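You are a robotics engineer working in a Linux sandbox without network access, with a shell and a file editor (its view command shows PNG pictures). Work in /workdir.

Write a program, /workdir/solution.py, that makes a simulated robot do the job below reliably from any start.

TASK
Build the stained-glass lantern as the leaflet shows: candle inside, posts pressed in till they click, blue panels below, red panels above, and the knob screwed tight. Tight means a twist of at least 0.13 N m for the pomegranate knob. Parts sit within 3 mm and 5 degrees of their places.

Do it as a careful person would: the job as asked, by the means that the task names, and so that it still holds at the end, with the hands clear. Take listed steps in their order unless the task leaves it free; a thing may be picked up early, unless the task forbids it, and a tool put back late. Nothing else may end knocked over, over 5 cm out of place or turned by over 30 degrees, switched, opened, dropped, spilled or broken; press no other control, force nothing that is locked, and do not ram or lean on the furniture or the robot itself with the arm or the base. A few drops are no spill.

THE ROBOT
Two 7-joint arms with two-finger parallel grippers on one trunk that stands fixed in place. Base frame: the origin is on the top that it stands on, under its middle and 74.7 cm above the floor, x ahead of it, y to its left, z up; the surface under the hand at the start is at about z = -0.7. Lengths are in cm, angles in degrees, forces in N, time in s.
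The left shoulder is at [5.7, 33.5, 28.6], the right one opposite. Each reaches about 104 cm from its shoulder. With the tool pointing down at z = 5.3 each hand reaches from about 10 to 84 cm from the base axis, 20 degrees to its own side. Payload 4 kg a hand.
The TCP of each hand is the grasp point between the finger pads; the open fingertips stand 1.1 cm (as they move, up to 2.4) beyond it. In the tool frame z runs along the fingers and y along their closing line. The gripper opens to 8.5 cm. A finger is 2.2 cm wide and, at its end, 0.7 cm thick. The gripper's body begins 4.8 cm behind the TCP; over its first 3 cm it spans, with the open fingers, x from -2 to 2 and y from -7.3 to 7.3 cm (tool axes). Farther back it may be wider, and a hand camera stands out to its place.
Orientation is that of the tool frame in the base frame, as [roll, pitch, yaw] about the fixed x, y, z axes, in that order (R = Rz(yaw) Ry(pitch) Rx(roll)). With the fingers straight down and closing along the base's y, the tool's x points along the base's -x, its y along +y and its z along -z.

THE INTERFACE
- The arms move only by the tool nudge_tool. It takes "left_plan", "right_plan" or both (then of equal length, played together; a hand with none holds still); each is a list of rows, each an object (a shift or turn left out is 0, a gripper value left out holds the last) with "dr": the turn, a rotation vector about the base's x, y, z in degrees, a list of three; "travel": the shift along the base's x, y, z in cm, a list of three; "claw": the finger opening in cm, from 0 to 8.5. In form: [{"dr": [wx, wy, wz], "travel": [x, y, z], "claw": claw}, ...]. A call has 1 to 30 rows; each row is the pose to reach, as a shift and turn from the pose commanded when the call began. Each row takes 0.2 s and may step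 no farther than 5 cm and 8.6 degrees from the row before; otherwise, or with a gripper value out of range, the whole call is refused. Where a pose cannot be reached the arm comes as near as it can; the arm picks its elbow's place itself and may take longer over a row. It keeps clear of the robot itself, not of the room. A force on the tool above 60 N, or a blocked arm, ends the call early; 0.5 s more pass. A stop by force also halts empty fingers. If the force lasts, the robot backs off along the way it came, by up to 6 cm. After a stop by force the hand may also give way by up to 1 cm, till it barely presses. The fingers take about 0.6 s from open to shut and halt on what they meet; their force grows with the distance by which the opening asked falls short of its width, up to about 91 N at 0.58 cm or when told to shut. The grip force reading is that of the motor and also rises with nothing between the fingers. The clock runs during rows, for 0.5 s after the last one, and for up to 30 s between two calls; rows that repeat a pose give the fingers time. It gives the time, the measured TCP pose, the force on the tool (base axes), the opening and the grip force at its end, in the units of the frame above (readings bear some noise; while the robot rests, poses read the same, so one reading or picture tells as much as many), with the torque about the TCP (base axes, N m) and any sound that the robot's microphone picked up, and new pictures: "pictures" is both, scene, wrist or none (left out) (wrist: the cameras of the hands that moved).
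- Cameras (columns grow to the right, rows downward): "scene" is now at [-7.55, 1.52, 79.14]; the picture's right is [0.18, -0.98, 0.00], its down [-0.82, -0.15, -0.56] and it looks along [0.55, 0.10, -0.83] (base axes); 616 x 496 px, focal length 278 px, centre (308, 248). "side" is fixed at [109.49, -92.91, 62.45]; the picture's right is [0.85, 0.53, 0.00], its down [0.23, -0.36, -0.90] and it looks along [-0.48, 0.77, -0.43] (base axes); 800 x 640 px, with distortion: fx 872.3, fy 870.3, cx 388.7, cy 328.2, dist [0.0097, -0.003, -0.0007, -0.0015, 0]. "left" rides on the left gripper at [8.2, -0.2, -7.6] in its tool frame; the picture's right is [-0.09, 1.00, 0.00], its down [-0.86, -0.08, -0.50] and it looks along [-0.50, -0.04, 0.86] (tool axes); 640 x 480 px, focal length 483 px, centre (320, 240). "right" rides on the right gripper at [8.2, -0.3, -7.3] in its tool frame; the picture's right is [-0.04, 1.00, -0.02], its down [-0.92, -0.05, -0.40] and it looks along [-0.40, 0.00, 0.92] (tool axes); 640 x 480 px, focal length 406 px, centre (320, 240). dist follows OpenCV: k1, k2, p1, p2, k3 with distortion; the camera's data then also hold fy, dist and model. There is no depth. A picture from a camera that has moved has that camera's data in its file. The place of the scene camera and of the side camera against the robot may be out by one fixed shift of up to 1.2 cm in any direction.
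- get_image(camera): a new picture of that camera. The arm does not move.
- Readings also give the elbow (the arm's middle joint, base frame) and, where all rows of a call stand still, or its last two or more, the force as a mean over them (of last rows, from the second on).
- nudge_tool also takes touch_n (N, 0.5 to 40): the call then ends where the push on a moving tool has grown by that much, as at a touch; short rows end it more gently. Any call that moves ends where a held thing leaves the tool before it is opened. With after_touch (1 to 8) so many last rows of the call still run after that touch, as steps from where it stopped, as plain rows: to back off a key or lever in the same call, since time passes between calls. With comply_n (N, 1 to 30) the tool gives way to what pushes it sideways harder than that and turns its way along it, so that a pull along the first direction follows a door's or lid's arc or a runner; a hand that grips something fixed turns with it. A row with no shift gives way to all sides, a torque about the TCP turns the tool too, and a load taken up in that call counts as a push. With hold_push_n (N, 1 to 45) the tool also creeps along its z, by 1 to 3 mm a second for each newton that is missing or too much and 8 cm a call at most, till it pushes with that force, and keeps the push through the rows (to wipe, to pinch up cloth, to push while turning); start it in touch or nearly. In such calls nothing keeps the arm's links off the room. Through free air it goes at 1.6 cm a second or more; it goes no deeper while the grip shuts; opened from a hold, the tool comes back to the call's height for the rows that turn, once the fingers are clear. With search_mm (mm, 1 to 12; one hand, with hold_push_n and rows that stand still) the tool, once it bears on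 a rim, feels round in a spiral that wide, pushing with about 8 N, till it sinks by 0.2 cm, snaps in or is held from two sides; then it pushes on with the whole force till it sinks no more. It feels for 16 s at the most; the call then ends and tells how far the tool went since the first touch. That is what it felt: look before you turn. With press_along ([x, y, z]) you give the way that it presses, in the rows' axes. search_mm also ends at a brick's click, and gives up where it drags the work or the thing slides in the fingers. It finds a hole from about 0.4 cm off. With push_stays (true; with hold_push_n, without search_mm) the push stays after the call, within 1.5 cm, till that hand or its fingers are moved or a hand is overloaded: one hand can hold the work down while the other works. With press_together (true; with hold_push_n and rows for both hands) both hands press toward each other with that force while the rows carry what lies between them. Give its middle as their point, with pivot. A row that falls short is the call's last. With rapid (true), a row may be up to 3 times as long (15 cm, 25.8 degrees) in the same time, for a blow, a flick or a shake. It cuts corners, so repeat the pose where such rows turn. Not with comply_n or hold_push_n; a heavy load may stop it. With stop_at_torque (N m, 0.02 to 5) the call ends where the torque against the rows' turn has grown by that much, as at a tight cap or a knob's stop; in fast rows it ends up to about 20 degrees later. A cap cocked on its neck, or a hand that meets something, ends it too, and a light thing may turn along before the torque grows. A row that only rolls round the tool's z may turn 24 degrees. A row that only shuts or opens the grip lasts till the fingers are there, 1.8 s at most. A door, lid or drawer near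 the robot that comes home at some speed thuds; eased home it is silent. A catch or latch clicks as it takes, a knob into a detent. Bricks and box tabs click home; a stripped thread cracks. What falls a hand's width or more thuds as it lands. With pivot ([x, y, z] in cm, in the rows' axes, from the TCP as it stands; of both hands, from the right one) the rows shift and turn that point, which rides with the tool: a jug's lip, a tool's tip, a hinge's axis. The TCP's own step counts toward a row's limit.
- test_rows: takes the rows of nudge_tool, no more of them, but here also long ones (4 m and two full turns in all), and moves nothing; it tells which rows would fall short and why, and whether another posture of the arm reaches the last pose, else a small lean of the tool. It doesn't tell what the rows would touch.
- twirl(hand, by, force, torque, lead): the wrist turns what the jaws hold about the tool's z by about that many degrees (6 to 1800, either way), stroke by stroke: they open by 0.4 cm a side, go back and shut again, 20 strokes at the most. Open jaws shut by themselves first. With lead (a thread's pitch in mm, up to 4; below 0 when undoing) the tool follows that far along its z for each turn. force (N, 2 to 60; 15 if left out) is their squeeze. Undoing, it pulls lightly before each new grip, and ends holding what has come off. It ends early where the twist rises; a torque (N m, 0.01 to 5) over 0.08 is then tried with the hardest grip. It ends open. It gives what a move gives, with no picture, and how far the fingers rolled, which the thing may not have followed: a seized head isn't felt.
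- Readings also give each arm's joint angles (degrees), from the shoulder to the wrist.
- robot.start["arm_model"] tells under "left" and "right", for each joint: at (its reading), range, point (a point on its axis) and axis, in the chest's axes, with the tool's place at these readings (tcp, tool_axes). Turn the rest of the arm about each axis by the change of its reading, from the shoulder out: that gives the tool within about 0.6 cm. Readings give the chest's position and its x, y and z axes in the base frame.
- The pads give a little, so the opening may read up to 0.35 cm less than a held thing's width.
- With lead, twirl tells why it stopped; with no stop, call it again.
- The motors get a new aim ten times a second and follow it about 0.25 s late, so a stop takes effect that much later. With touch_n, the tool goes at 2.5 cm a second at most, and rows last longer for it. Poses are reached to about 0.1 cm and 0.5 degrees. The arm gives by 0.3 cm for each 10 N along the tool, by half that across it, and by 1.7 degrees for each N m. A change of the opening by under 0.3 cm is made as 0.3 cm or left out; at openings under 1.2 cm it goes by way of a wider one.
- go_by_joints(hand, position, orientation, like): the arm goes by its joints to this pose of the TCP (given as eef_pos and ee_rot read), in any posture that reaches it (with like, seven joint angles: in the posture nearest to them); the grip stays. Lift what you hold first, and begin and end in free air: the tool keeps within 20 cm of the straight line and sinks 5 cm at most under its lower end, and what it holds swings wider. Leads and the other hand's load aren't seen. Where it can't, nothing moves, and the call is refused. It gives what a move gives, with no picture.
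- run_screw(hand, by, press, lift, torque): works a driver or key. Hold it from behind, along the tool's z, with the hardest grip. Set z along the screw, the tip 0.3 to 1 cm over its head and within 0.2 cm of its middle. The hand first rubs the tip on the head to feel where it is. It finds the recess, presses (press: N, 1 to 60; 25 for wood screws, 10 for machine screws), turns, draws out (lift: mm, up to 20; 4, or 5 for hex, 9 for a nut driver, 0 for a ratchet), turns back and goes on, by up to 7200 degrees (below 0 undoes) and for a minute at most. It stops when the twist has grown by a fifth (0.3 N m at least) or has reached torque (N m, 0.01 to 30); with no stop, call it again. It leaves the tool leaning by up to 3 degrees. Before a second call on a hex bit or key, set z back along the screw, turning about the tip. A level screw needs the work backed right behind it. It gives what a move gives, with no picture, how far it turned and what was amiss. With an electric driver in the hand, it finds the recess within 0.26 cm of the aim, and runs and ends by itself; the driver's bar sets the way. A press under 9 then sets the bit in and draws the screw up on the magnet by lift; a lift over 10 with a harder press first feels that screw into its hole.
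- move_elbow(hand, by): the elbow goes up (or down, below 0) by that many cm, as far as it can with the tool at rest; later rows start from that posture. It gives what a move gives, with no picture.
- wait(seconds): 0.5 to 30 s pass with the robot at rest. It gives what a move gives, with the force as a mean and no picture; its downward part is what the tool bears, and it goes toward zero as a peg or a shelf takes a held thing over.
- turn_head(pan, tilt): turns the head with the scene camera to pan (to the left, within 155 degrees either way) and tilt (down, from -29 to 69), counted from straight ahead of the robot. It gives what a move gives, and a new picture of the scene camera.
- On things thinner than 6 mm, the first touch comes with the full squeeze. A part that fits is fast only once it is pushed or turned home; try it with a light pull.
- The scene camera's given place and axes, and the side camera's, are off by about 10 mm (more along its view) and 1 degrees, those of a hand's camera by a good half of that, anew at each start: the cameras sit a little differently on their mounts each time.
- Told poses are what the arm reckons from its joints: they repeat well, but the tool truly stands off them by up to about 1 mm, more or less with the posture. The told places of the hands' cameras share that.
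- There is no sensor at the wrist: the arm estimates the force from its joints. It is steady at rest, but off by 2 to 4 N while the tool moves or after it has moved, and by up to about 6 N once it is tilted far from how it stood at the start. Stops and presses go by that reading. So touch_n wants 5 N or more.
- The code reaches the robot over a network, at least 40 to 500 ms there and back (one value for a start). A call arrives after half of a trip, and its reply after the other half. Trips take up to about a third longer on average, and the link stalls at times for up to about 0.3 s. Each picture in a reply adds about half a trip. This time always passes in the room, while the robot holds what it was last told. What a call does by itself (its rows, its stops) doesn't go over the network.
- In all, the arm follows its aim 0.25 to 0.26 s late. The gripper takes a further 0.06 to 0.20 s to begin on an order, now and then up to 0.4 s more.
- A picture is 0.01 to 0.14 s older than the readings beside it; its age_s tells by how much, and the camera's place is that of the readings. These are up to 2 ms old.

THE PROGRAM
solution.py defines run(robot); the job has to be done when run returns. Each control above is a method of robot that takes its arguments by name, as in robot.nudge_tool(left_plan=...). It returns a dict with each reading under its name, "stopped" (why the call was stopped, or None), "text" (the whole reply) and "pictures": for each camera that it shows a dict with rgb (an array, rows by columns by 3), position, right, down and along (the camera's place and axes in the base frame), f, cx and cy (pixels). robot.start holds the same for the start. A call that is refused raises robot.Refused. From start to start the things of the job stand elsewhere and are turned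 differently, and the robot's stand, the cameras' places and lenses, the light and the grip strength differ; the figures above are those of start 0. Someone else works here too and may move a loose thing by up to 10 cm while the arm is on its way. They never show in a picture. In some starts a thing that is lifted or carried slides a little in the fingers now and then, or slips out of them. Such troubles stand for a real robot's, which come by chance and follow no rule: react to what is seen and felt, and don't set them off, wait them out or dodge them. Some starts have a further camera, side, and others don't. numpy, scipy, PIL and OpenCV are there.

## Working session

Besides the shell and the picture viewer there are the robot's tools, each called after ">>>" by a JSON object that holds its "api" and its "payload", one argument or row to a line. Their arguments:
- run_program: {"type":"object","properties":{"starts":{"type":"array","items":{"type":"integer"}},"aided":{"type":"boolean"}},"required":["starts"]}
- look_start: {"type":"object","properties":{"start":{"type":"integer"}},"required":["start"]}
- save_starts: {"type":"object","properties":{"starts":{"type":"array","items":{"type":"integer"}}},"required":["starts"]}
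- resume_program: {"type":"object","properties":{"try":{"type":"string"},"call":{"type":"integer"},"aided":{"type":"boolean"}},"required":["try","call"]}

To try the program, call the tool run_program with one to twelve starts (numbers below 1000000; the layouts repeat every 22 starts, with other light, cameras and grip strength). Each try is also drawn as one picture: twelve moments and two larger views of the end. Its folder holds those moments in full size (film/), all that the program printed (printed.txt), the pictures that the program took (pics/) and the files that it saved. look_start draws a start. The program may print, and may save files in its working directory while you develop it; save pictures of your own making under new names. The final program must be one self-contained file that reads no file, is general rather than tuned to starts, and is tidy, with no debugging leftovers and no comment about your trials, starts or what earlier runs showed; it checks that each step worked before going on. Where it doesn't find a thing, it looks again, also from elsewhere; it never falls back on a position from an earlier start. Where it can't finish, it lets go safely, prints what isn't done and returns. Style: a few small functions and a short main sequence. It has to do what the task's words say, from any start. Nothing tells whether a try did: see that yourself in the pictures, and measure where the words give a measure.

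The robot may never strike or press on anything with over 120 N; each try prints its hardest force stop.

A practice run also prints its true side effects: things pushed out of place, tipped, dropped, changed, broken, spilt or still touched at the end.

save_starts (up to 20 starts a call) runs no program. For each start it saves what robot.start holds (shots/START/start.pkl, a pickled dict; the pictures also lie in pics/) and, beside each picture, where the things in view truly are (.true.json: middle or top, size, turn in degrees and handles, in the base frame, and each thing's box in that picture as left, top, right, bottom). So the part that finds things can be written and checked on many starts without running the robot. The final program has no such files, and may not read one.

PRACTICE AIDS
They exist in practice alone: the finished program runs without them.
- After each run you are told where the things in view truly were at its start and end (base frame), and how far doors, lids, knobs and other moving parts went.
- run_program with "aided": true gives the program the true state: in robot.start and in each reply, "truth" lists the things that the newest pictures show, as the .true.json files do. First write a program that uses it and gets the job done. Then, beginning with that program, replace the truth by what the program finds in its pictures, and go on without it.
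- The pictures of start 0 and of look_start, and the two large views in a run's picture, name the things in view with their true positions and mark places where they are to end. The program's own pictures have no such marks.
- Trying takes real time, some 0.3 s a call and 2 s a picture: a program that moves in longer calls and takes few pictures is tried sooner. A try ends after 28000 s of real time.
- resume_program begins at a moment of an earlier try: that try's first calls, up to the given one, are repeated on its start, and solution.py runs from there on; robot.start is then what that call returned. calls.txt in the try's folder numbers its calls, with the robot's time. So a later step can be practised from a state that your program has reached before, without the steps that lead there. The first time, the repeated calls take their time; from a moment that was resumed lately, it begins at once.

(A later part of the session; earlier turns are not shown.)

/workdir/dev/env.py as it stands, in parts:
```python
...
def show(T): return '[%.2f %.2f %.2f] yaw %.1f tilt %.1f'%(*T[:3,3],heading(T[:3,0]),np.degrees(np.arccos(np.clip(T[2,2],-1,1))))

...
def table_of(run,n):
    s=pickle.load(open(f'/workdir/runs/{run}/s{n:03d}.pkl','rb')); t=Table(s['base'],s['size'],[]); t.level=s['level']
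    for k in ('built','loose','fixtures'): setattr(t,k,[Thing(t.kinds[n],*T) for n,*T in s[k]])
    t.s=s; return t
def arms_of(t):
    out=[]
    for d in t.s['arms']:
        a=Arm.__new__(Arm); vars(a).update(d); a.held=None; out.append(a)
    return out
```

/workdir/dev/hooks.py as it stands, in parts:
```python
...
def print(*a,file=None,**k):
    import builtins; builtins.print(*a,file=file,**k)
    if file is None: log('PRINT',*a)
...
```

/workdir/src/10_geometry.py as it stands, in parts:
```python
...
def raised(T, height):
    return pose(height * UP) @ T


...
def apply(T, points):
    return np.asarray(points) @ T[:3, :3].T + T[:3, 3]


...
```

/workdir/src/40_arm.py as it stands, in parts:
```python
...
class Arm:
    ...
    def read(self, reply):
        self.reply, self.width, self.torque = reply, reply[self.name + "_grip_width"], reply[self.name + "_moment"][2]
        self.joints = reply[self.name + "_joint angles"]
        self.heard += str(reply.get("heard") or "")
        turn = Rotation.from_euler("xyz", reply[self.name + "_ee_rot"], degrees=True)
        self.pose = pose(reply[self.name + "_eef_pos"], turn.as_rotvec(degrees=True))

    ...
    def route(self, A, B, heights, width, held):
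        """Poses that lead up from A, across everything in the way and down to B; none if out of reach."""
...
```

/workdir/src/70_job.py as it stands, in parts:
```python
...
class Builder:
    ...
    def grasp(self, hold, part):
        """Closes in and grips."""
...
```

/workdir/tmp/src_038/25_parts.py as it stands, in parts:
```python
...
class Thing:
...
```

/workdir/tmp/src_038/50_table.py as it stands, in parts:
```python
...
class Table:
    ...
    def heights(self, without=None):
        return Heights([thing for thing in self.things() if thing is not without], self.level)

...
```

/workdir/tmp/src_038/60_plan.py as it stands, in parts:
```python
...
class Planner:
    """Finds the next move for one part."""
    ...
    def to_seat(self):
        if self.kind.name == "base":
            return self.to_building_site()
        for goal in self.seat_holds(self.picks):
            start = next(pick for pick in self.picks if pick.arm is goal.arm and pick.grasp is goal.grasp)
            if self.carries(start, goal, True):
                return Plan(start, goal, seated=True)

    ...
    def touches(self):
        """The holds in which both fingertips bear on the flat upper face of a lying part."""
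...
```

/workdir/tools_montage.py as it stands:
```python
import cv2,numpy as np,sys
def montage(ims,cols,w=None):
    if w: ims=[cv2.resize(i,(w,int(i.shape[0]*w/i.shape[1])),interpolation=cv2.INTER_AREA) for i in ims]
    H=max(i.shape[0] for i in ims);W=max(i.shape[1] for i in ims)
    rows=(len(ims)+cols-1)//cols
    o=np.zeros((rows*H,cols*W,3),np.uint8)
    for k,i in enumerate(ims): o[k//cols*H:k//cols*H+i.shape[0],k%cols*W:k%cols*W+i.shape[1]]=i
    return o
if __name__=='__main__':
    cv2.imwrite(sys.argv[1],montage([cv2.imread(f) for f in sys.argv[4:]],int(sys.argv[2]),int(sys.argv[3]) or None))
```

View /tmp/m.png

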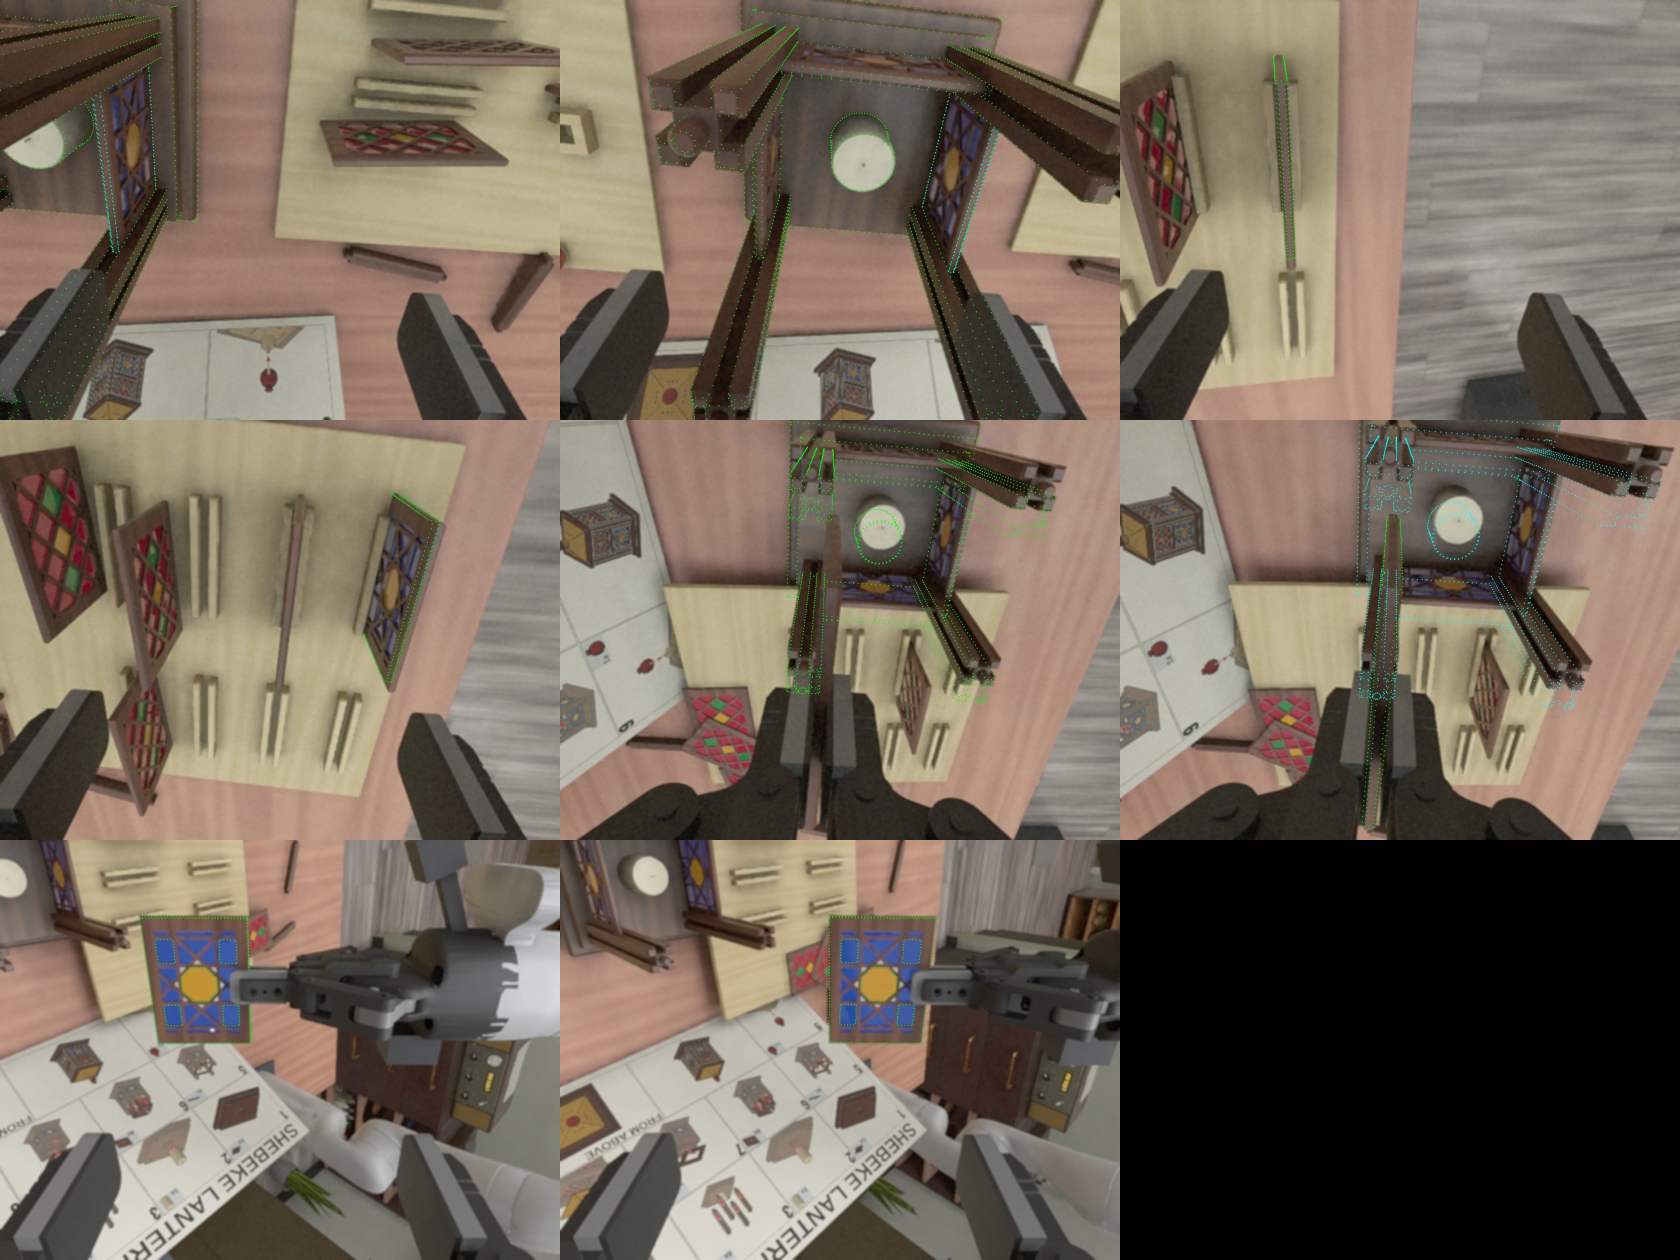

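```bash
cd /workdir; ls runs/039_start128 | grep -E "^s[0-9]"; cat dev/env.py; cat dev/mockstate.py; cat src/37_heights.py; cat src/60_plan.py
```

```text
s071.pkl
s088.pkl
s110.pkl
s135.pkl
s160.pkl
s185.pkl
s210.pkl
s269.pkl
s292.pkl
s315.pkl
s338.pkl
s453.pkl
s539.pkl
s573.pkl
s664.pkl
s753.pkl
s806.pkl
s857.pkl
s910.pkl
import sys,glob,pickle,time,os
sys.path[:0]=['/workdir']
from tools_montage import montage
for _f in sorted(glob.glob('/workdir/src/[0-9]*.py')): exec(compile(open(_f).read(),_f,'exec'))
np.set_printoptions(precision=3,suppress=True,linewidth=160)
def canvas(view,z=2,gain=1.3):
    im=(255*(view.image[:,:,::-1].clip(0,255)/255)**(1/gain)).astype('u1')
    return cv2.resize(im,None,fx=z,fy=z,interpolation=cv2.INTER_CUBIC)
def draw(view,shape,T,im=None,z=2,col=(0,255,0),M=None):
    if im is None: im=canvas(view,z)
    if M is None: M=inv(view.camera)@T
    for u in view.pixels(M,shape.points[shape.visible(inv(M)[:3,3])]):
        u=np.round((u+.5)*z-.5).astype(int)
        if abs(u).max()<1e4: cv2.circle(im,tuple(u),1 if z>2 else 0,col,-1)
    return im
def crop(view,shape,T,size=600,margin=12):
    u=view.pixels(inv(view.camera)@T,shape.points); u=u.clip([0,0],[640,480]); c=(u.max(0)+u.min(0))/2; h=(u.max(0)-u.min(0)).max()/2+margin
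    z=size/(2*h); im=draw(view,shape,T,z=z); im=cv2.copyMakeBorder(im,size,size,size,size,0)
    x,y=((c-h)*z).astype(int)+size
    return im[y:y+size,x:x+size]
def oldview(f,fix,w=8.53):
    p=pickle.load(open(f,'rb')); tool=np.eye(4); tool[:3,:3]=p['R']; tool[:3,3]=p['p']
    return View(p,tool,inv(tool)@camera_pose(p)@fix,w)
def show(T): return '[%.2f %.2f %.2f] yaw %.1f tilt %.1f'%(*T[:3,3],heading(T[:3,0]),np.degrees(np.arccos(np.clip(T[2,2],-1,1))))

def load(run,n,masked=True):
    d=pickle.load(open(f'/workdir/runs/{run}/v{n:03d}.pkl','rb')); rgb=cv2.imread(f'/workdir/runs/{run}/v{n:03d}.jpg')[:,:,::-1]
    v=View(dict(rgb=rgb,f=d['focal'],cx=d['centre'][0]+.5,cy=d['centre'][1]+.5),d['tool'],d['mount'],d.get('wood',np.zeros(3))); v.truth=d['truth']; v.width=d['width']; v.d=d; v.n=n
    return v.mask_out(fingers(d['width'])) if masked else v
def dshow(A,B): s,t=change(A,B); return 'd%s r%s'%(s.round(3),t.round(2))
def table_of(run,n):
    s=pickle.load(open(f'/workdir/runs/{run}/s{n:03d}.pkl','rb')); t=Table(s['base'],s['size'],[]); t.level=s['level']
    for k in ('built','loose','fixtures'): setattr(t,k,[Thing(t.kinds[n],*T) for n,*T in s[k]])
    t.s=s; return t
def arms_of(t):
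    out=[]
    for d in t.s['arms']:
        a=Arm.__new__(Arm); vars(a).update(d); a.held=None; out.append(a)
    return out
# mockstate.py run n : mock the rest of the job from a saved state
import sys; A=sys.argv[1:]; sys.argv=['x']
exec(open('dev/mock.py').read())
t=table_of(A[0],int(A[1])); b=Builder.__new__(Builder); b.table=t; b.arms=arms_of(t)
for a in b.arms: a.joints=[0]*7; a.reply={}
_sl=Builder.slide
def sl(b,part,p): print('slide',p.start.arm.name,show(p.start.tool),'tip',apply(p.start.grasp.pose,fingertip(1)*UP),show(part.pose),'->',show(p.goal.pose)); _sl(b,part,p)
Builder.slide=sl
t0=time.time(); print(simulate(b),'%.0fs'%(time.time()-t0))
# ---------------------------------------------------------------- keeping clear

LEDGE = 0.35  # the highest step that a sliding part rides up


class Heights:
    """A map of how high the things on the table stand: as they are, and with room to spare round them."""

    def __init__(self, things, table):
        self.close = np.full((800, 1200), table, "f4")
        for thing in things:
            points = apply(thing.pose, thing.kind.shape.skin)
            np.maximum.at(self.close, self.cells(points), points[:, 2].astype("f4"))
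        self.close = cv2.erode(cv2.dilate(self.close, np.ones((7, 7))), np.ones((5, 5)))
        self.roomy = cv2.dilate(self.close, cv2.getStructuringElement(cv2.MORPH_ELLIPSE, (15, 15)))
        self.travel = np.maximum(self.roomy, table + 6) + 1.5

    @staticmethod
    def cells(points):
        return tuple(((points[:, :2] + [15, 90]) / CELL).astype(int).clip(0, [799, 1199]).T)

    def bed(self, face):
        """The height at which the middle of a flat face comes to rest when it is let down, and its normal then."""
        middle, ground = face.mean(0), np.c_[face[:, :2], self.close[self.cells(face)]]
        planes = ConvexHull(np.r_[ground[ground[:, 2] <= face[:, 2] + LEDGE], [middle - 20 * UP]]).equations
        return min(((middle[2] - (n[:3] @ middle + n[3]) / n[2], n[:3]) for n in planes if n[2] > 0.1), key=itemgetter(0))

    def gap(self, level, points):
        """How far the points stay above one of the maps."""
        return (points[:, 2] - level[self.cells(points)]).min()


# ---------------------------------------------------------------- planning a move

HOVER = 1.5  # how far above its seat's mouth a part is lined up
REACH = 60  # the greatest remoteness at which the lantern can be built
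INLAND = (64, 52)  # how far ahead and aside a part can be slid without nearing the table's edge
DRAG, SHOVE = dict(hold_push_n=6, press_along=[0, 0, -1]), dict(touch_n=8)  # two ways of sliding a part
MEETING = (44, 0, 32)  # where one hand shows or gives a part to the other
BACK = pose(-5 * UP)  # from a grasp to where its approach begins


@dataclass
class Hold:
    """An arm holding a part that is at this pose, and how awkward that is."""
    arm: Arm
    grasp: Grasp
    pose: np.ndarray
    cost: float = 0.0

    @property
    def tool(self):
        return self.pose @ self.grasp.pose


@dataclass
class Plan:
    """Where a part is taken and where it is put, and on the way perhaps given and taken over."""
    start: Hold
    goal: Hold
    seated: bool = False
    meeting: tuple = ()
    sliding: dict = None


def strain(arm, T, hand, heights):
    """How awkward a tool pose is; infinite where it is out of reach or the hand would touch something."""
    if not all(arm.reaches(P) and heights.gap(heights.close, apply(P, hand)) > 0.02 for P in (T, T @ BACK)):
        return np.inf
    cramped = heights.gap(heights.roomy, apply(T, hand)) < 0.02
    return (arm.angles(T)[2] / 100) ** 2 + cramped + sum(not arm.reaches(raised(T, h), 1) for h in (0, 15))


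def remoteness(arms, T):
    """How far a place is from the shoulders. The left arm's parts allow its hand to lean, so it reaches farther."""
    return max(norm((T[:3, 3] - arm.shoulder)[:2]) - 10 * (arm.name == "left") for arm in arms)


class Planner:
    """Finds the next move for one part."""

    def __init__(self, arms, table, part):
        self.arms, self.table, self.part, self.kind, self.heights = arms, table, part, part.kind, table.heights(part)
        self.ways = [Hold(arm, grasp, part.pose, grasp.cost + 2 * i)
                     for i, arm in enumerate(arms) for grasp in self.kind.grasps]
        self.picks = self.holds(self.ways, [part.pose])
        if not self.picks and self.kind.name == "rail":  # a rail also turns to meet pads that come a little askew
            self.picks = self.holds(self.ways, [raised(part.pose, 0.25) @ pose(turn=(a, 0, 0)) for a in (10, -10)])
        self.takers = [way for way in self.ways if self.picks and self.kind.name in RIGHT_PARTS
                       and way.grasp.opening > way.grasp.width + 1]

    def holds(self, ways, poses, turns=()):
        """Those of the ways that can hold the part at one of the poses, the easiest first."""
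        found = []
        for way in ways:
            options = [(P, strain(way.arm, P @ way.grasp.pose, way.grasp.hand, self.heights) + 3 * i / len(poses))
                       for i, T in enumerate(poses) for P in T @ (turns or self.kind.turns) if (P @ way.grasp.pose)[2, 2] < -0.5]
            T, cost = min(options, key=last, default=(None, np.inf))
            found.append(Hold(way.arm, way.grasp, T, way.cost + cost))
        return sorted((hold for hold in found if hold.cost < np.inf), key=lambda hold: hold.cost)

    def carries(self, start, goal, seated=False):
        held, height = Thing(self.kind, inv(start.grasp.pose)), HOVER + seated * (self.kind.entry + HOVER)
        return start.arm.route(start.tool, raised(goal.tool, height), self.heights, start.grasp.width, held)

    def seat_holds(self, ways):
        """Holds at the free seat that is farthest away. The knob has to be held along its axis."""
        seats = self.table.free_seats(self.kind) or [self.table.base @ T for T in self.kind.seats]
        seat = max(seats, key=lambda T: norm(T[:3, 3] - self.ways[0].arm.shoulder))
        return self.holds([way for way in ways if self.kind.name != "knob" or way.grasp.pose[2, 2] < -0.999], [seat])

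    def to_seat(self):
        if self.kind.name == "base":
            return self.to_building_site()
        for goal in self.seat_holds(self.picks):
            start = next(pick for pick in self.picks if pick.arm is goal.arm and pick.grasp is goal.grasp)
            if self.carries(start, goal, True):
                return Plan(start, goal, seated=True)

    def to_building_site(self):
        """Takes the base to where both arms can work on it."""
        yaw = heading(self.part.pose[:3, 0])
        places = self.table.free_places(self.part, yaws=yaw + np.array([0, 12, -12, 24, -24]), step=2)
        places = [T for T in places if remoteness(self.arms, T) < REACH - 2]
        return self.to_table(places[:40])

    def to_table(self, places):
        for start in self.picks:
            for goal in self.holds([start], places):
                if self.carries(start, goal):
                    return Plan(start, goal)

    def meeting(self, giver, taker):
        """Two holds in the air, with each hand leaning to its own side and well clear of the other."""
        giver_hand = cKDTree(apply(giver.grasp.pose, giver.grasp.hand))
        for turn in self.kind.turns:
            G = turn @ taker.grasp.pose
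            if giver_hand.query(apply(G, taker.grasp.hand), distance_upper_bound=2)[0].min() > 1.2:
                axes = [(0, -hold.arm.side, -1) for hold in (giver, taker)], [giver.grasp.pose[:3, 2], G[:3, 2]]
                R = pose(turn=Rotation.align_vectors(*axes)[0].as_rotvec(degrees=True))
                for T in (yawed(yaw, MEETING) @ R for yaw in (0, -25, 25)):
                    pair = Hold(giver.arm, giver.grasp, T), Hold(taker.arm, taker.grasp, T @ turn)
                    if all(strain(hold.arm, hold.tool, hold.grasp.hand, self.heights) < 2 for hold in pair):
                        return pair

    def by_other_hand(self, goals, seated):
        """The other hand takes the part over and brings it to one of these goals."""
        for start, goal in sorted(product(self.picks, goals), key=lambda pair: pair[0].cost + pair[1].cost):
            square = abs(start.grasp.pose[:3, 2] @ goal.grasp.pose[:3, 2]) < 0.5
            if start.arm is not goal.arm and square and (pair := self.meeting(start, goal)):
                if self.carries(start, pair[0]) and self.carries(pair[1], goal, seated):
                    return Plan(start, goal, seated, pair)

    def to_seat_by_other_hand(self):
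        return self.by_other_hand(self.seat_holds(self.takers), True)

    def places_for(self, goals, *how):
        """Free places from which the part can be taken to one of these goals."""
        places = (T for T in self.table.free_places(self.part, *how)
                  if any(self.carries(start, goal, True) for goal in goals for start in self.holds([goal], [T])))
        return list(islice(places, 60 * bool(goals)))

    def to_better_place(self):
        """Stands the part where it can be taken for its seat; failing that, lays it where it can be raised."""
        ways = self.seat_holds(self.ways) if self.picks else []
        standing = self.places_for(ways[:3]) if self.kind.name != "post" else []
        if self.kind.name == "knob":  # it can be left aslant, and then rights itself
            standing += [T @ pose(turn=lean) for tilt, T in product((15, 20), standing[:10]) for lean in ring(tilt, 0, n=8)]
        if plan := self.to_table(standing) or self.by_other_hand(self.holds(self.takers, standing[:12]), False):
            return plan
        if self.kind.name in RIGHT_PARTS:
            return self.lay_down()
        ways += self.holds(self.ways, standing[::3])
        for fall in self.kind.falls[:1]:
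            slanting = [way for way in ways if norm(fall) - norm(swing(way.grasp.pose[:3, 2], -UP)) < 55]
            return self.to_table(self.places_for(slanting[:8], fall, range(0, 360, 45)))

    def into_the_open(self):
        """Puts a fallen part, as it lies, where there is room round it."""
        turn = swing(self.part.pose[2, :3], UP)
        return self.picks and self.part.fallen and self.to_table(self.table.free_places(self.part, turn, range(0, 360, 45))[:60])

    def lay_down(self):
        return self.to_table(self.table.free_places(self.part, FALLEN, (-120, -90, -60))[:60])

    def slid(self, direction):
        """The poses that a lying part goes through when it is slid along, up to where it would bump into something."""
        frame, (a, b, c) = self.part.level_box()
        face = np.array(list(product(np.linspace(-a, a, 40), np.linspace(-b, b, 20), [-c])))
        core, limits = face * [1 - 0.4 / a, 1 - 0.4 / b, 1], np.maximum(abs(self.part.middle[:2]) + 0.5, INLAND)
        F = self.part.pose @ frame
        for _ in range(28 if b > 2 else 9):  # a narrow part may roll from under the fingers
            F = pose(0.5 * direction) @ F
            if self.heights.gap(self.heights.close, apply(F, core)) < -LEDGE or (abs(F[:2, 3]) > limits).any():
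                return
            height, normal = self.heights.bed(apply(F, face))
            F = placed(pose(turn=swing(F[:3, 2], normal)) @ F, (*F[:2, 3], height + c))
            yield F @ inv(frame)

    def touches(self):
        """The holds in which both fingertips bear on the flat upper face of a lying part."""
        (frame, (a, b, c)), ways = self.part.level_box(), []
        if self.kind.name in RIGHT_PARTS + ("post",) and c < 2 and (self.part.pose @ frame)[2, 2] > 0.8:
            rows, yaws = ((0, -1, 1), range(0, 360, 30)) if b > 2 else ([0], (90, -90))
            for i, j, yaw, lean in product((0, -1, 1), rows, yaws, range(-45, 46, 15)):
                grasp = Grasp(frame @ yawed(yaw, (0.6 * a * i, 0.5 * b * j, c + 0.85)) @ tool_at(1, lean), 1, 1, 0)
                ways += [Hold(arm, grasp, self.part.pose, abs(i) + abs(j) + abs(lean) / 15) for arm in self.arms]
        return self.holds(ways, [self.part.pose], [pose()])

    def sweep(self, start, T, way):
        """The plan to move the part to T without lifting it, if the hand has room all the way."""
        if all(self.holds([start], [placed(start.pose, p)], [pose()]) for p in np.linspace(T[:3, 3], start.pose[:3, 3], 6)):
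            return Plan(start, Hold(start.arm, start.grasp, T), sliding=way)

    def slide(self):
        """Slides a lying part with the fingertips to a place around which it can be taken, or else to more room."""
        starts, ways, goals = self.touches(), [way for way in self.ways if way.grasp.cost < 5], []
        room, along = self.table.room_for(self.part), heading((self.part.pose @ self.part.level_box()[0])[:3, 0])
        for direction in apply(yawed(along), ring(1, 0, n=16)) if starts else ():
            poses = list(self.slid(direction))
            good = [not self.picks and bool(self.holds(ways, [T])) for T in poses]
            margins = distance_transform_edt([0, *good, 0])[1:-1].clip(0, 4)
            goals += [(T, 5 * margin + room(T) - room(self.part.pose)) for T, margin in zip(poses, margins)]
        goals = [T for T, gain in sorted(goals, key=last, reverse=True) if gain > 1]
        return next(filter(None, (self.sweep(start, T, DRAG) for T, start in product(goals, starts))), None)

    def shove(self):
        """Pushes a panel that leans on another thing along its length, so that its end comes free."""
        P, plans = self.part.pose, []
        if "panel" in self.kind.name and 0.6 < abs(P[2, 2]) < 0.995:
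            for arm, aside, end, yaw in product(self.arms, (0, 0.5, -0.5, 1, -1), (1, -1), (90, -90)):
                F = yawed(heading(end * P[:3, 0]), P[:3, 3])
                tool, T = F @ yawed(yaw, (-4.27 * self.table.size - 2.2, aside, 0.3)) @ tool_at(1, 0), pose(3 * F[:3, 0]) @ P
                if self.heights.gap(self.heights.close, apply(T, self.kind.shape.points * [1, 0, 0.3])) > 0:
                    plans.append(self.sweep(Hold(arm, Grasp(inv(P) @ tool, 1, 1, 0), P), T, SHOVE))
        return next(filter(None, plans), None)

    def free(self):
        return self.into_the_open() or self.slide() or self.shove()

    def out_of_the_way(self):
        return self.to_table(self.table.free_places(self.part)[:60]) or self.lay_down() or self.free()
```

```bash
cd /workdir; cat dev/hooks.py
```

```text
# ================= development hooks (not part of the final program)
import pickle, time, os, traceback
np.set_printoptions(precision=2,suppress=True,linewidth=200)
_LOG=open('log.txt','w'); _T0=time.time(); _N=[0]; _LOUD=[]
def log(*a): print('%3d %4.0f'%(_N[0],time.time()-_T0),*a,file=_LOG,flush=True)
def show(T): return '[%.2f %.2f %.2f] y%.1f t%.1f'%(*T[:3,3],heading(T[:3,0]),np.degrees(np.arccos(np.clip(abs(T[2,2]),-1,1))))
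def dshow(A,B): s,t=change(A,B); return 'd%s r%s'%(s,t.round(1))
class _Robot:
    def __init__(s,r): s.r=r; s.start=r.start; s.Refused=r.Refused
    def __getattr__(s,k):
        def f(**kw):
            try: out=getattr(s.r,k)(**kw)
            except s.r.Refused as e: log('REFUSED',k,e); raise
            _N[0]+=1
            if k=='get_image':
                p=out['pictures'][kw['camera']]; cv2.imwrite('v%03d.jpg'%_N[0],p['rgb'][:,:,::-1],[1,96]); s.truth=out.get('truth')
            else:
                h=kw.get('hand') or ('left' if 'left_plan' in kw else 'right'); o={a:b for a,b in kw.items() if 'plan' not in a}
                if o or out['stopped'] or out.get('heard') or 'reach' in out['text'] or len(kw.get(h+'_plan',[]))==2 or _LOUD:
                    extra=[l for l in out['text'].split('\n') if not l.startswith(('left_','right_','left joints','right joints','chest','head ','time_s'))]
                    log('   ',h[0],k if k!='nudge_tool' else '',o,out[h+'_eef_pos'],'F',out[h+'_wrist_force'],'M',out[h+'_moment'][2],'w',out[h+'_grip_width'],out[h+'_gripper_force'],' / '.join(extra).replace('the force on the tool changed by as much as was asked; the commanded pose now lies on the row\'s line, as far along as the tool got','touch').replace(' (left hand)','').replace(' (right hand)','')[:330])
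            return out
        return f
_look=Arm.look
def _l(self):
    v=_look(self); v.n=_N[0]; pickle.dump(dict(tool=v.tool,mount=v.mount,wood=v.wood,focal=v.focal,centre=v.centre,width=self.width,held=self.held and (self.held.kind.name,self.held.pose),truth=self.robot.truth),open('v%03d.pkl'%v.n,'wb'))
    if self.held and self.robot.truth:
        k=self.held.kind; P=v.tool@self.held.pose; V=np.vstack(k.shape.pieces); c=apply(P,(V.max(0)+V.min(0))/2)
        x=min(self.robot.truth,key=lambda x:norm(x['centre']-c))
        if norm(x['centre']-c)<3: log('     true in hand',(x['centre']-c)@P[:3,:3],'tilt',x['tilt'])
    return v
Arm.look=_l
def overlay(view,items,tag):
    z=2; im=cv2.resize((255*(view.image[:,:,::-1].clip(0,255)/255)**.7).astype('u1'),None,fx=z,fy=z,interpolation=cv2.INTER_CUBIC)
    for (shape,T),col in zip(items,[(0,255,0),(255,255,0),(0,0,255)]*9):
        M=inv(view.camera)@T
        for u in view.pixels(M,shape.points[shape.visible(inv(M)[:3,3])]):
            if abs(u).max()<1e4: cv2.circle(im,tuple(np.round((u+.5)*z-.5).astype(int)),1,col,-1)
    cv2.imwrite('o%03d_%s.jpg'%(view.n,tag.replace(' ','')),im)
_FITS=[]; _fit=fit
def fit(shape,T,views,*a,**k):
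    r=_fit(shape,T,views,*a,**k); _FITS.append((shape,T,views,*r)); del _FITS[:-400]; return r
def report(tag):
    groups={}
    for f in _FITS: groups.setdefault(len(f[0].points),[]).append(f)
    per={}
    for g in groups.values():
        b=max(g,key=last); log('  fit',tag,'%.2f'%b[4],dshow(np.eye(4),inv(g[0][1])@b[3]),np.array(sorted(x[4] for x in g)[-2:-5:-1]) if len(g)>1 else '')
        for v in b[2]: per.setdefault(v.n,[v,[]])[1].append((b[0],b[3])); per[v.n][0]=v
    for v,items in per.values(): overlay(v,items,tag)
    _FITS.clear()
def wrap(cls,name,before=None,after=None):
    if not hasattr(cls,name): return
    f=getattr(cls,name)
    def g(*a,**k):
        if before: before(*a,**k)
        try: r=f(*a,**k)
        except Trouble as e:
            log('  TROUBLE in',name,e)
            if after and 0<len(_FITS)<390: report(name)
            raise
        if after: after(r,*a,**k)
        return r
    setattr(cls,name,g)
for _n in ('inspect','sight','check_seat','examine'): wrap(Builder,_n,lambda *a,**k:_FITS.clear(),lambda r,*a,_n=_n,**k:report(_n))
_sih=seen_in_hand
def seen_in_hand(h,views):
    T,s=_sih(h,views); log('   seen in hand %.2f'%s,h.held.kind.name,dshow(np.eye(4),inv(h.pose@h.held.pose)@T))
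    pickle.dump(dict(pose=h.pose,width=h.width,held=(h.held.kind.name,h.held.pose),views=[v.n for v in views]),open('h%03d.pkl'%_N[0],'wb')); return T,s
def _plan(b,part,p):
    log('  plan',p.start.arm.name,part.kind.name,('SEAT' if p.seated else 'SLIDE' if p.sliding else 'RELAY')+' HANDOVER'*bool(p.meeting),'grasp',show(p.start.grasp.pose),'open %.1f'%p.start.grasp.opening,'from',show(p.start.pose),'to',show(p.goal.pose))
wrap(Builder,'carry_out',_plan)
wrap(Builder,'tighten',lambda *a:_LOUD.append(1),lambda r,*a:(log('  TORQUE',r),_LOUD.clear()))
def _upd(r,t,views,*a,**k):
    log('  review',[v.n for v in views],'missing',{n:t.missing(k) for n,k in t.kinds.items() if t.missing(k)>0},'base',show(t.base),[(x.kind.name,show(x.pose)) for x in t.loose if x not in t._old] if t._old else '')
wrap(Table,'review',lambda t,*a,**k:setattr(t,'_old',list(t.loose)),_upd)
wrap(Table,'find_lantern',lambda *a:_FITS.clear(),lambda r,t,v:log('  lantern',r,'%.2f'%max(f[4] for f in _FITS or [[0]*5]),len(_FITS),show(t.base)))
_lower=Arm.lower
def _low(a,T,h,*x,**k):
    r=_lower(a,T,h,*x,**k); log('   left',(a.pose-T)[:3,3],'of %.1f'%h); return r
Arm.lower=_low
def print(*a,file=None,**k):
    import builtins; builtins.print(*a,file=file,**k)
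    if file is None: log('PRINT',*a)
def state(b):
    t=b.table; P=lambda L:[(x.kind.name,x.pose,x.redness) for x in L]
    return dict(base=t.base,size=t.size,level=t.level,built=P(t.built),loose=P(t.loose),fixtures=P(t.fixtures),n=_N[0],
        arms=[{k:v for k,v in vars(a).items() if k not in ('robot','reply','held')} for a in b.arms])
def _inst(b,name,*a): pickle.dump(state(b),open('s%03d.pkl'%_N[0],'wb')); log('ADVANCE',name.name,*[np.round(a.joints).astype(int) for a in b.arms])
wrap(Builder,'advance',_inst)
wrap(Builder,'__init__',None,lambda r,b,*a:log('stock',len(b.table.loose),len(b.table.fixtures),'base',show(b.table.base),'size %.3f'%state(b)['size']))
def restore(b,robot,s):
    b.robot=robot; b.arms=[]
    for d in s['arms']:
        a=Arm.__new__(Arm); vars(a).update(d); a.robot=robot; a.held=None; a.read(robot.start); b.arms.append(a)
    t=b.table=Table(s['base'],s['size'],[]); t.level=s['level']
    for k in ('built','loose','fixtures'): setattr(t,k,[Thing(t.kinds[n],*T) for n,*T in s[k]])
    _N[0]=s['n']; b.spot,b.shifts=t.base,cycle((5,0,-3))
def resumed(b): b.build(); b.park(); print('to do',[k.name for k in b.table.to_do()])
_run=run
def run(robot):
    cv2.setNumThreads(1)
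    robot=_Robot(robot)
    try:
        if 'RESUME' in globals():
            b=Builder.__new__(Builder); s=pickle.load(open(RESUME,'rb'))
            if 'left_eef_pos' not in robot.start: robot.start=robot.r.wait(seconds=.5); s['n']+=1
            restore(b,robot,s); resumed(b)
        else: _run(robot)
    except Exception: print(traceback.format_exc()[-400:])
    print('calls',_N[0],'wall %.0f'%(time.time()-_T0))
```

```bash
cd /workdir; export OMP_NUM_THREADS=1 OPENBLAS_NUM_THREADS=1; cat > tmp/r128.py <<'EOF'
exec(open('dev/env.py').read())
t=table_of('039_start128',338); arms=arms_of(t)
for x in t.loose+t.fixtures: print(x.kind.name,show(x.pose))
part=[x for x in t.loose if x.kind.name=='blue panel'][0]
pl=Planner(arms[::-1],t,part); p=pl.to_seat()
t.loose.remove(part)
a=p.start.arm; held=Thing(part.kind,inv(p.start.grasp.pose))
A=raised(p.start.tool,2.5); B=raised(p.goal.tool,part.kind.entry+3)
for T in a.route(A,B,t.heights(),0.5,held): print(show(T), apply(T@held.pose,part.kind.shape.points)[:,2].min().round(2))
EOF
python tmp/r128.py; grep -E "^ ?(34[3-9]) " runs/039_start128/log.txt; sed -n '1,5p' runs/039_start128/printed.txt
```

```text
frame [60.49 25.79 0.19] yaw 46.1 tilt 0.0
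roof [63.74 43.82 0.19] yaw 59.3 tilt 0.0
knob [37.96 24.54 0.19] yaw -111.4 tilt 0.0
red panel [55.55 -19.91 3.54] yaw 94.6 tilt 0.0
red panel [63.14 -18.60 3.54] yaw 90.6 tilt 0.0
red panel [50.48 -17.56 3.54] yaw 95.2 tilt 0.0
red panel [54.29 -31.28 3.54] yaw 98.2 tilt 0.0
rail [48.86 -42.57 0.03] yaw 165.4 tilt 0.0
rail [37.13 -32.19 0.44] yaw 178.0 tilt 5.5
rail [39.03 -21.04 0.03] yaw 79.8 tilt 0.0
rail [39.30 -39.75 0.03] yaw 82.5 tilt 90.0
blue panel [68.74 -17.90 3.55] yaw 90.7 tilt 4.6
pedestal [5.99 33.52 -0.54] yaw 0.0 tilt 0.0
pedestal [5.69 -33.45 -0.54] yaw 0.0 tilt 0.0
leaflet [22.67 3.67 -0.74] yaw 8.3 tilt 0.0
post board [51.68 30.62 -0.54] yaw -0.7 tilt 0.0
panel board [56.38 -25.22 -0.54] yaw 0.7 tilt 0.0
[69.06 -17.88 12.88] yaw 90.7 tilt 175.4 5.54
[69.06 -17.88 15.73] yaw 90.7 tilt 175.4 8.39
[69.06 -17.88 15.73] yaw 90.7 tilt 175.4 8.39
[65.61 -15.05 15.73] yaw 90.5 tilt 176.1 8.39
[62.16 -12.21 15.73] yaw 90.4 tilt 176.7 8.38
[58.72 -9.38 15.73] yaw 90.2 tilt 177.3 8.38
[58.72 -9.38 15.73] yaw 90.2 tilt 177.3 8.38
[58.72 -9.38 14.31] yaw 90.2 tilt 177.3 6.96
[58.72 -9.38 18.41] yaw 90.2 tilt 177.3 11.06
[58.72 -9.38 22.51] yaw 90.2 tilt 177.3 15.16
[58.72 -9.38 26.61] yaw 90.2 tilt 177.3 19.26
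[58.72 -9.38 26.61] yaw 90.2 tilt 177.3 19.26
[55.87 -7.04 26.75] yaw 90.1 tilt 177.9 19.39
[53.03 -4.70 26.88] yaw 90.0 tilt 178.4 19.52
[50.18 -2.36 27.01] yaw 89.8 tilt 178.9 19.66
[47.34 -0.02 27.14] yaw 89.7 tilt 179.5 19.79
[44.49 2.32 27.27] yaw 89.6 tilt 180.0 19.93
[44.49 2.32 27.27] yaw 89.6 tilt 180.0 19.93
[44.49 2.32 27.27] yaw 89.6 tilt 180.0 19.93
344 1178     r  {'touch_n': 7} [69.13, -17.94, 7.53] F [-2.1, 0.8, 0.9] M -0.09 w 2.48 0.0 
345 1179     r  {} [69.12, -17.94, 7.55] F [-2.7, 0.7, 1.5] M -0.11 w 0.48 51.7 
346 1180     r  {} [69.12, -17.94, 7.55] F [-2.8, 0.6, 1.6] M -0.09 w 0.48 51.7 
Looking again: a part slipped from the right hand
Looking again: the lantern is not where it was
Looking again: no blue panel is found where a hand can take it
Looking again: the blue panel is not where it was
Looking again: no blue panel is found where a hand can take it
```

```bash
cd /workdir; export OMP_NUM_THREADS=1 OPENBLAS_NUM_THREADS=1; cat > tmp/r128b.py <<'EOF'
exec(open('dev/env.py').read())
t=table_of('039_start128',753); arms=arms_of(t)
for x in t.loose+t.fixtures: print(x.kind.name,show(x.pose))
part=[x for x in t.loose if x.kind.name=='blue panel'][0]
pl=Planner(arms[::-1],t,part); print(len(pl.picks),len(pl.touches()))
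EOF
python tmp/r128b.py; cat src/25_parts.py; cat src/10_geometry.py
```

```text
frame [60.47 25.80 0.19] yaw 46.0 tilt 0.0
roof [63.74 43.82 0.19] yaw 59.3 tilt 0.0
knob [37.93 24.54 0.19] yaw -99.5 tilt 0.0
rail [48.86 -42.58 0.03] yaw 165.4 tilt 0.0
rail [27.63 -26.26 0.03] yaw 179.6 tilt 0.0
red panel [38.48 -32.12 1.10] yaw 104.2 tilt 89.3
rail [37.24 -39.82 0.03] yaw 116.2 tilt 90.0
rail [49.85 -2.10 3.72] yaw 3.1 tilt 89.7
red panel [54.56 -12.33 5.65] yaw 92.6 tilt 8.2
red panel [36.16 -29.49 1.69] yaw 161.7 tilt 88.8
red panel [54.62 -31.18 0.59] yaw 5.5 tilt 109.7
blue panel [71.34 -17.93 0.43] yaw 90.8 tilt 90.0
pedestal [5.99 33.52 -0.54] yaw 0.0 tilt 0.0
pedestal [5.69 -33.45 -0.54] yaw 0.0 tilt 0.0
leaflet [22.67 3.67 -0.74] yaw 8.3 tilt 0.0
post board [51.65 30.58 -0.54] yaw -0.7 tilt 0.0
panel board [57.07 -24.48 -0.54] yaw -2.8 tilt 0.0
36 131
# ---------------------------------------------------------------- the kit at its nominal size

PITCH, BOARD, ARC = 4.92, 0.72, np.radians([0, 30, 60, 90])
FREE, UPRIGHT, FALLEN = (.5, .5, .5, 5, 5, 5), (0, 0, 0), (90, 0, 0)
NUDGES = [(0, 0, 0), (0.3, 0, 0), (-0.3, 0, 0), (0, 0.3, 0), (0, -0.3, 0)]
QUARTERS = [yawed(angle) for angle in (0, 90, 180, 270)]
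BASE = Shape([np.vstack([box(a, a, 0.4 - h, 0.9 + h) for a, h in zip(6.95 + 0.4 * np.cos(ARC), 0.4 * np.sin(ARC))]),
              box(6.41, 6.41, 1, 2.8)],
             [rect(0.595, 0.595, 2.8, i * PITCH, j * PITCH) for i, j in CORNERS] + [ring(1.76, 2.8, n=36)], 0.4)
CANDLE = Shape([lathe((1.59, 0), (1.69, 0.1), (1.69, 4.8), (1.59, 4.9), n=36)])
POST = Shape([box(0.555, 0.555, 0, 1.3), box(0.47, 0.47, 1.25, 15.63),
              lathe((0.34, 15.5), (0.34, 16.25), (0.21, 16.47), n=12)]
             + [apply(T, np.r_[box(0.335, 0.335, 1.25, 15.44, 0.605, 0.605), rect(0.215, 0.215, 15.63, 0.615, 0.615)])
                for T in QUARTERS], step=0.6)
BLUE_PANEL = glazed([apply(yawed(22.5), ring(1.27, 0.05, n=8))] + [rect(0.76, 0.55, 0.05, 2.19 * i, 2 * j) for i, j in CORNERS])
RED_PANEL = glazed([ring(0.9, 0.05, 1.05 * i, 1.05 * j, 4) for i, j in CORNERS + [(-2, 0), (0, 0), (2, 0)]])
RAIL = Shape([slat(3.86, 0.567, 0.567), slat(4.33, 0.24, 0.56)], step=0.2)
FRAME = Shape([apply(T, box(6.12, 1.17, 0, 1.22, 0, 4.95)) for T in QUARTERS],
              [ring(0.39, 1.22, i * PITCH, j * PITCH, 12) for i, j in CORNERS], 0.4)
ROOF = Shape([np.r_[box(4.8, 4.8, 0.76, 1.02), rect(1.22, 1.22, 3.55)], np.r_[rect(3.55, 3.55, 0), box(3.74, 3.74, 0.2, 0.8)],
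              lathe((1.13, 3.4), (1.13, 4.91), (1, 5.06)), lathe((0.21, 5), (0.21, 6.12), n=12)])
KNOB = Shape([lathe((0.88, 0), (1.215, 0.5), (1.34, 1.2), (1.19, 1.9), (1.02, 2.25), (0.38, 2.8)),
              lathe((0.36, 2.75), (0.62, 3.2), n=12)])
POST_BOARD = Shape([box(15.05, 14.1, 0, BOARD)] + [box(1.4, 1.4, 0.5, 2, -3.3, y) for y in (-9.9, -3.3, 3.3, 9.9)], step=1)
PANEL_BOARD = Shape([box(15.05, 14.1, 0, BOARD)]
                    + [box(0.85, 3.8, 0.5, 1.7, x, y) for x, y in product((-3.85, 1.45, 6.7, 12), (-6.45, 6.45))], step=1)
LEAFLET = Shape([np.r_[rect(0.1, 20, 0.2, 7.1), rect(0, 20, 25.6, -7.2)]], step=1)
PEDESTAL = Shape([lathe((6, 0), (6, 35), n=12), box(6.5, 6.5, 0, 1.5)], step=1)


@dataclass(eq=False)
class Grasp:
    """The tool's pose on a part, the part's width there, the opening to come with, and how poor a choice it is."""
    pose: np.ndarray
    width: float
    opening: float
    cost: float

    @cached_property
    def hand(self):
        """Points on the open and on the closed hand, in the tool frame."""
        closed = hand_points(round(self.width, 1))
        return np.r_[hand_points(round(self.opening, 1)), closed[closed[:, 2] > -3] - 0.15 * UP]


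class Kind:
    """A sort of thing at the kit's size.

    turns: the rotations that leave it the same. doubt: how freely it can stand, along and about its axes.
    grips: places for the pads' round ends (y is the closing line), each with the width there; the first is best.
    seats: its places in the frame of the lantern's base. entry: how far it sinks into a seat.
    falls: the tilts at which it can lie.
    """

    def __init__(self, name, scale, shape, turns=(), doubt=(), grips=(), leans=(), seats=(), entry=0, falls=(90,)):
        self.name, self.turns, self.doubt, self.entry, self.grasps = name, turns, doubt, entry * scale, []
        self.shape, self.falls = shape.resized(scale), [(tilt, 0, 0) for tilt in falls]
        self.middle, self.seats = self.shape.points.mean(0), [placed(T, T[:3, 3] * scale) for T in seats]
        for (grip, width), lean, room in product(grips, leans, (2, 0.8, 0.4)):
            T = placed(grip, grip[:3, 3] * scale) @ tool_at(width * scale, lean)
            cost = abs(lean) / 12 + min(3, norm((grip - grips[0][0])[:3, 3])) + (room < 1) + 4 * (room < 0.5)
            if width + room < 8:
                self.grasps.append(Grasp(T, width * scale, width * scale + room, cost))


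def kit(s):
    def sides(z, x=0):
        return [T @ pose((x, PITCH, z)) for T in QUARTERS]

    def across(x, y):
        return pose((x, y, 0), (-90, 0, 0))

    flips = [pose(turn=turn) for turn in ((0, 0, 0), (0, 0, 180), (180, 0, 0), (0, 180, 0))]
    round_, flat = [yawed(a) for a in range(0, 360, 30)], (.5, .5, .02, .1, .1, 5)
    small, wide = range(-40, 41, 10), [*range(-60, 61, 10), -90, 90]
    panel = [(pose((x, 0, z)), 0.48) for x, z in product((0, -1.2, 1.2, -2.2, 2.2), (2.1, 2.6))]
    panel += [(pose((4 * i, 0, z), (0, 20 * i, 0)), 0.48) for i, z in product((1, -1), (2, 0.5, -1))]
    panel += [(across(x, 0.33), 6.6) for x in (-1.5, 1.5, -2.3, 2.3, -3.2, 3.2)]
    rail = [(pose((x, 0, 0.15)), 1.13) for x in (0, -0.8, 0.8, -1.5, 1.5, -3, 3)]
    rail += [(across(x, 0.15), 1.13) for x in (-1.2, 1.2, -2.8, 2.8)]
    return {kind.name: kind for kind in [
        Kind("base", s, BASE, [pose()], flat, [(T @ yawed(a, (0, 4.05, 2.2)), 4.7) for T, a in product(QUARTERS, (0, 180))],
             small, [pose()], falls=()),
        Kind("candle", s, CANDLE, round_, flat, [(pose(3.1 * UP), 3.4)], wide, [pose(1.27 * UP)], 1.53),
        Kind("post", s, POST, QUARTERS, (.5, .5, .02, 2, 2, 5), [(pose((x, 0, 13.4)), 1.89) for x in (0, -0.3, 0.3)],
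             wide, sides(1.55, PITCH), 1.25),
        Kind("blue panel", s, BLUE_PANEL, flips, flat, panel, small, sides(6.1), 14.4),
        Kind("rail", s, RAIL, flips, (.5, .5, .5, .1, 5, 5), rail, small, sides(9.97), 7.8),
        Kind("red panel", s, RED_PANEL, flips, flat, panel, small, sides(13.83), 6.65),
        Kind("frame", s, FRAME, QUARTERS, FREE, [(yawed(a, (0, 4.95, 0.72)), 2.34) for a in (0, 180)], small,
             [pose(17.18 * UP)], 0.85, falls=()),
        Kind("roof", s, ROOF, QUARTERS, FREE, [(yawed(a, 4.32 * UP), 2.25) for a in (0, 45)], small,
             [pose(17.68 * UP)], 0.76, falls=()),
        Kind("knob", s, KNOB, round_, flat, [(pose(0.8 * UP), 2.66)], range(-150, 151, 5), [pose(22.74 * UP)], 1.3,
             falls=(114, 80, 180)),
        Kind("post board", s, POST_BOARD), Kind("panel board", s, PANEL_BOARD),
        Kind("leaflet", 1, LEAFLET), Kind("pedestal", 1, PEDESTAL)]}


@dataclass(eq=False)
class Thing:
    kind: Kind
    pose: np.ndarray
    redness: float = 0.0
    doubtful: bool = False

    @property
    def points(self):
        return apply(self.pose, self.kind.shape.points)

    @property
    def middle(self):
        return apply(self.pose, self.kind.middle)

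    @property
    def fallen(self):
        return abs(self.pose[2, 2]) < 0.8

    def level_box(self):
        """Its bounding box, with z to the upper face and x lengthwise: the pose in its own frame, and the half sizes."""
        points = self.kind.shape.points
        z = max(np.r_[np.eye(3), -np.eye(3)], key=self.pose[2, :3].dot)
        x = np.eye(3)[(np.ptp(points, axis=0) * (z == 0)).argmax()]
        frame = pose((points.min(0) + points.max(0)) / 2)
        frame[:3, :3] = np.c_[x, np.cross(z, x), z]
        return frame, apply(inv(frame), points).max(0)

    def poses_nearby(self):
        """Poses that a look from afar may have mistaken for this one."""
        poses = [pose(d) @ self.pose for d in NUDGES + [BOARD * UP, -BOARD * UP]]
        if self.kind.name == "rail":
            poses += [T @ pose(turn=FALLEN) for T in poses]
        elif self.fallen and self.kind.name == "knob":
            poses += [other.pose for other in self.variations()]
        elif self.fallen:
            poses += [self.pose @ pose(d * UP, (a, 0, 0)) for d, a in product((-1.2, -0.6, 0, 0.6, 1.2), (-12, 0, 12))]
        return poses

    def variations(self):
        """The same thing slid along its length; a panel also tipped about its top; the knob rolled over."""
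        if self.kind.name == "knob":
            return [Thing(self.kind, pose(self.middle) @ T @ pose(turn=turn) @ pose(-self.kind.middle))
                    for T, turn in product(self.kind.turns, [UPRIGHT] + self.kind.falls)]
        along = self.pose[:3, np.ptp(self.kind.shape.points, axis=0).argmax()]
        top = pose((*self.pose[:2, 3], self.points[:, 2].max()))
        moves = [pose(d * along) for d in np.linspace(-3.5, 3.5, 11)]
        moves += [top @ pose(turn=a * along) @ inv(top) for a in (-45, -25, -12, -6, 6, 12, 25, 45) if "panel" in self.kind.name]
        return [Thing(self.kind, move @ self.pose) for move in moves]


"""Builds the stained-glass lantern: candle, posts, blue panels, rails, red panels, frame, roof, knob.

Parts are found by fitting edge models to the hand cameras' pictures. Lengths are in cm, angles in
degrees, and a pose is a 4 x 4 matrix in the robot's base frame unless said otherwise.
"""
from contextlib import suppress
from copy import copy
from dataclasses import dataclass, replace
from functools import cache, cached_property
from itertools import chain, cycle, islice, product, takewhile
from operator import itemgetter

import cv2
import numpy as np
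from numpy.linalg import inv, norm
from scipy.ndimage import distance_transform_edt
from scipy.spatial import ConvexHull, cKDTree
from scipy.spatial.transform import Rotation

UP = np.array([0.0, 0.0, 1.0])
DOWN = np.diag([-1.0, 1.0, -1.0, 1.0])  # the tool with its fingers straight down
CORNERS = [(1, 1), (-1, 1), (-1, -1), (1, -1)]
last = itemgetter(-1)


class Trouble(Exception):
    """A step did not work."""


# ---------------------------------------------------------------- geometry

def pose(shift=(0, 0, 0), turn=(0, 0, 0)):
    T = np.eye(4)
    T[:3, :3], T[:3, 3] = cv2.Rodrigues(np.radians(turn))[0], shift
    return T


def yawed(angle, shift=(0, 0, 0)):
    return pose(shift, (0, 0, angle))


def raised(T, height):
    return pose(height * UP) @ T


def placed(T, position):
    return pose(position - T[:3, 3]) @ T


def scaled(factor):
    return np.diag([factor, factor, factor, 1.0])


def apply(T, points):
    return np.asarray(points) @ T[:3, :3].T + T[:3, 3]


def unit(v):
    return v / (norm(v, axis=-1, keepdims=True) + 1e-12)


def change(A, B):
    """Shift and rotation vector that lead from pose A to pose B."""
    return B[:3, 3] - A[:3, 3], Rotation.from_matrix(B[:3, :3] @ A[:3, :3].T).as_rotvec(degrees=True)


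def near(A, B, distance, angle):
    shift, turn = change(A, B)
    return norm(shift) < distance and norm(turn) < angle


def swing(a, b):
    """The shortest rotation vector that takes direction a to direction b."""
    return unit(np.cross(a, b)) * np.degrees(np.arccos(np.clip(a @ b, -1, 1)))


def heading(v):
    return np.degrees(np.arctan2(v[1], v[0]))
```

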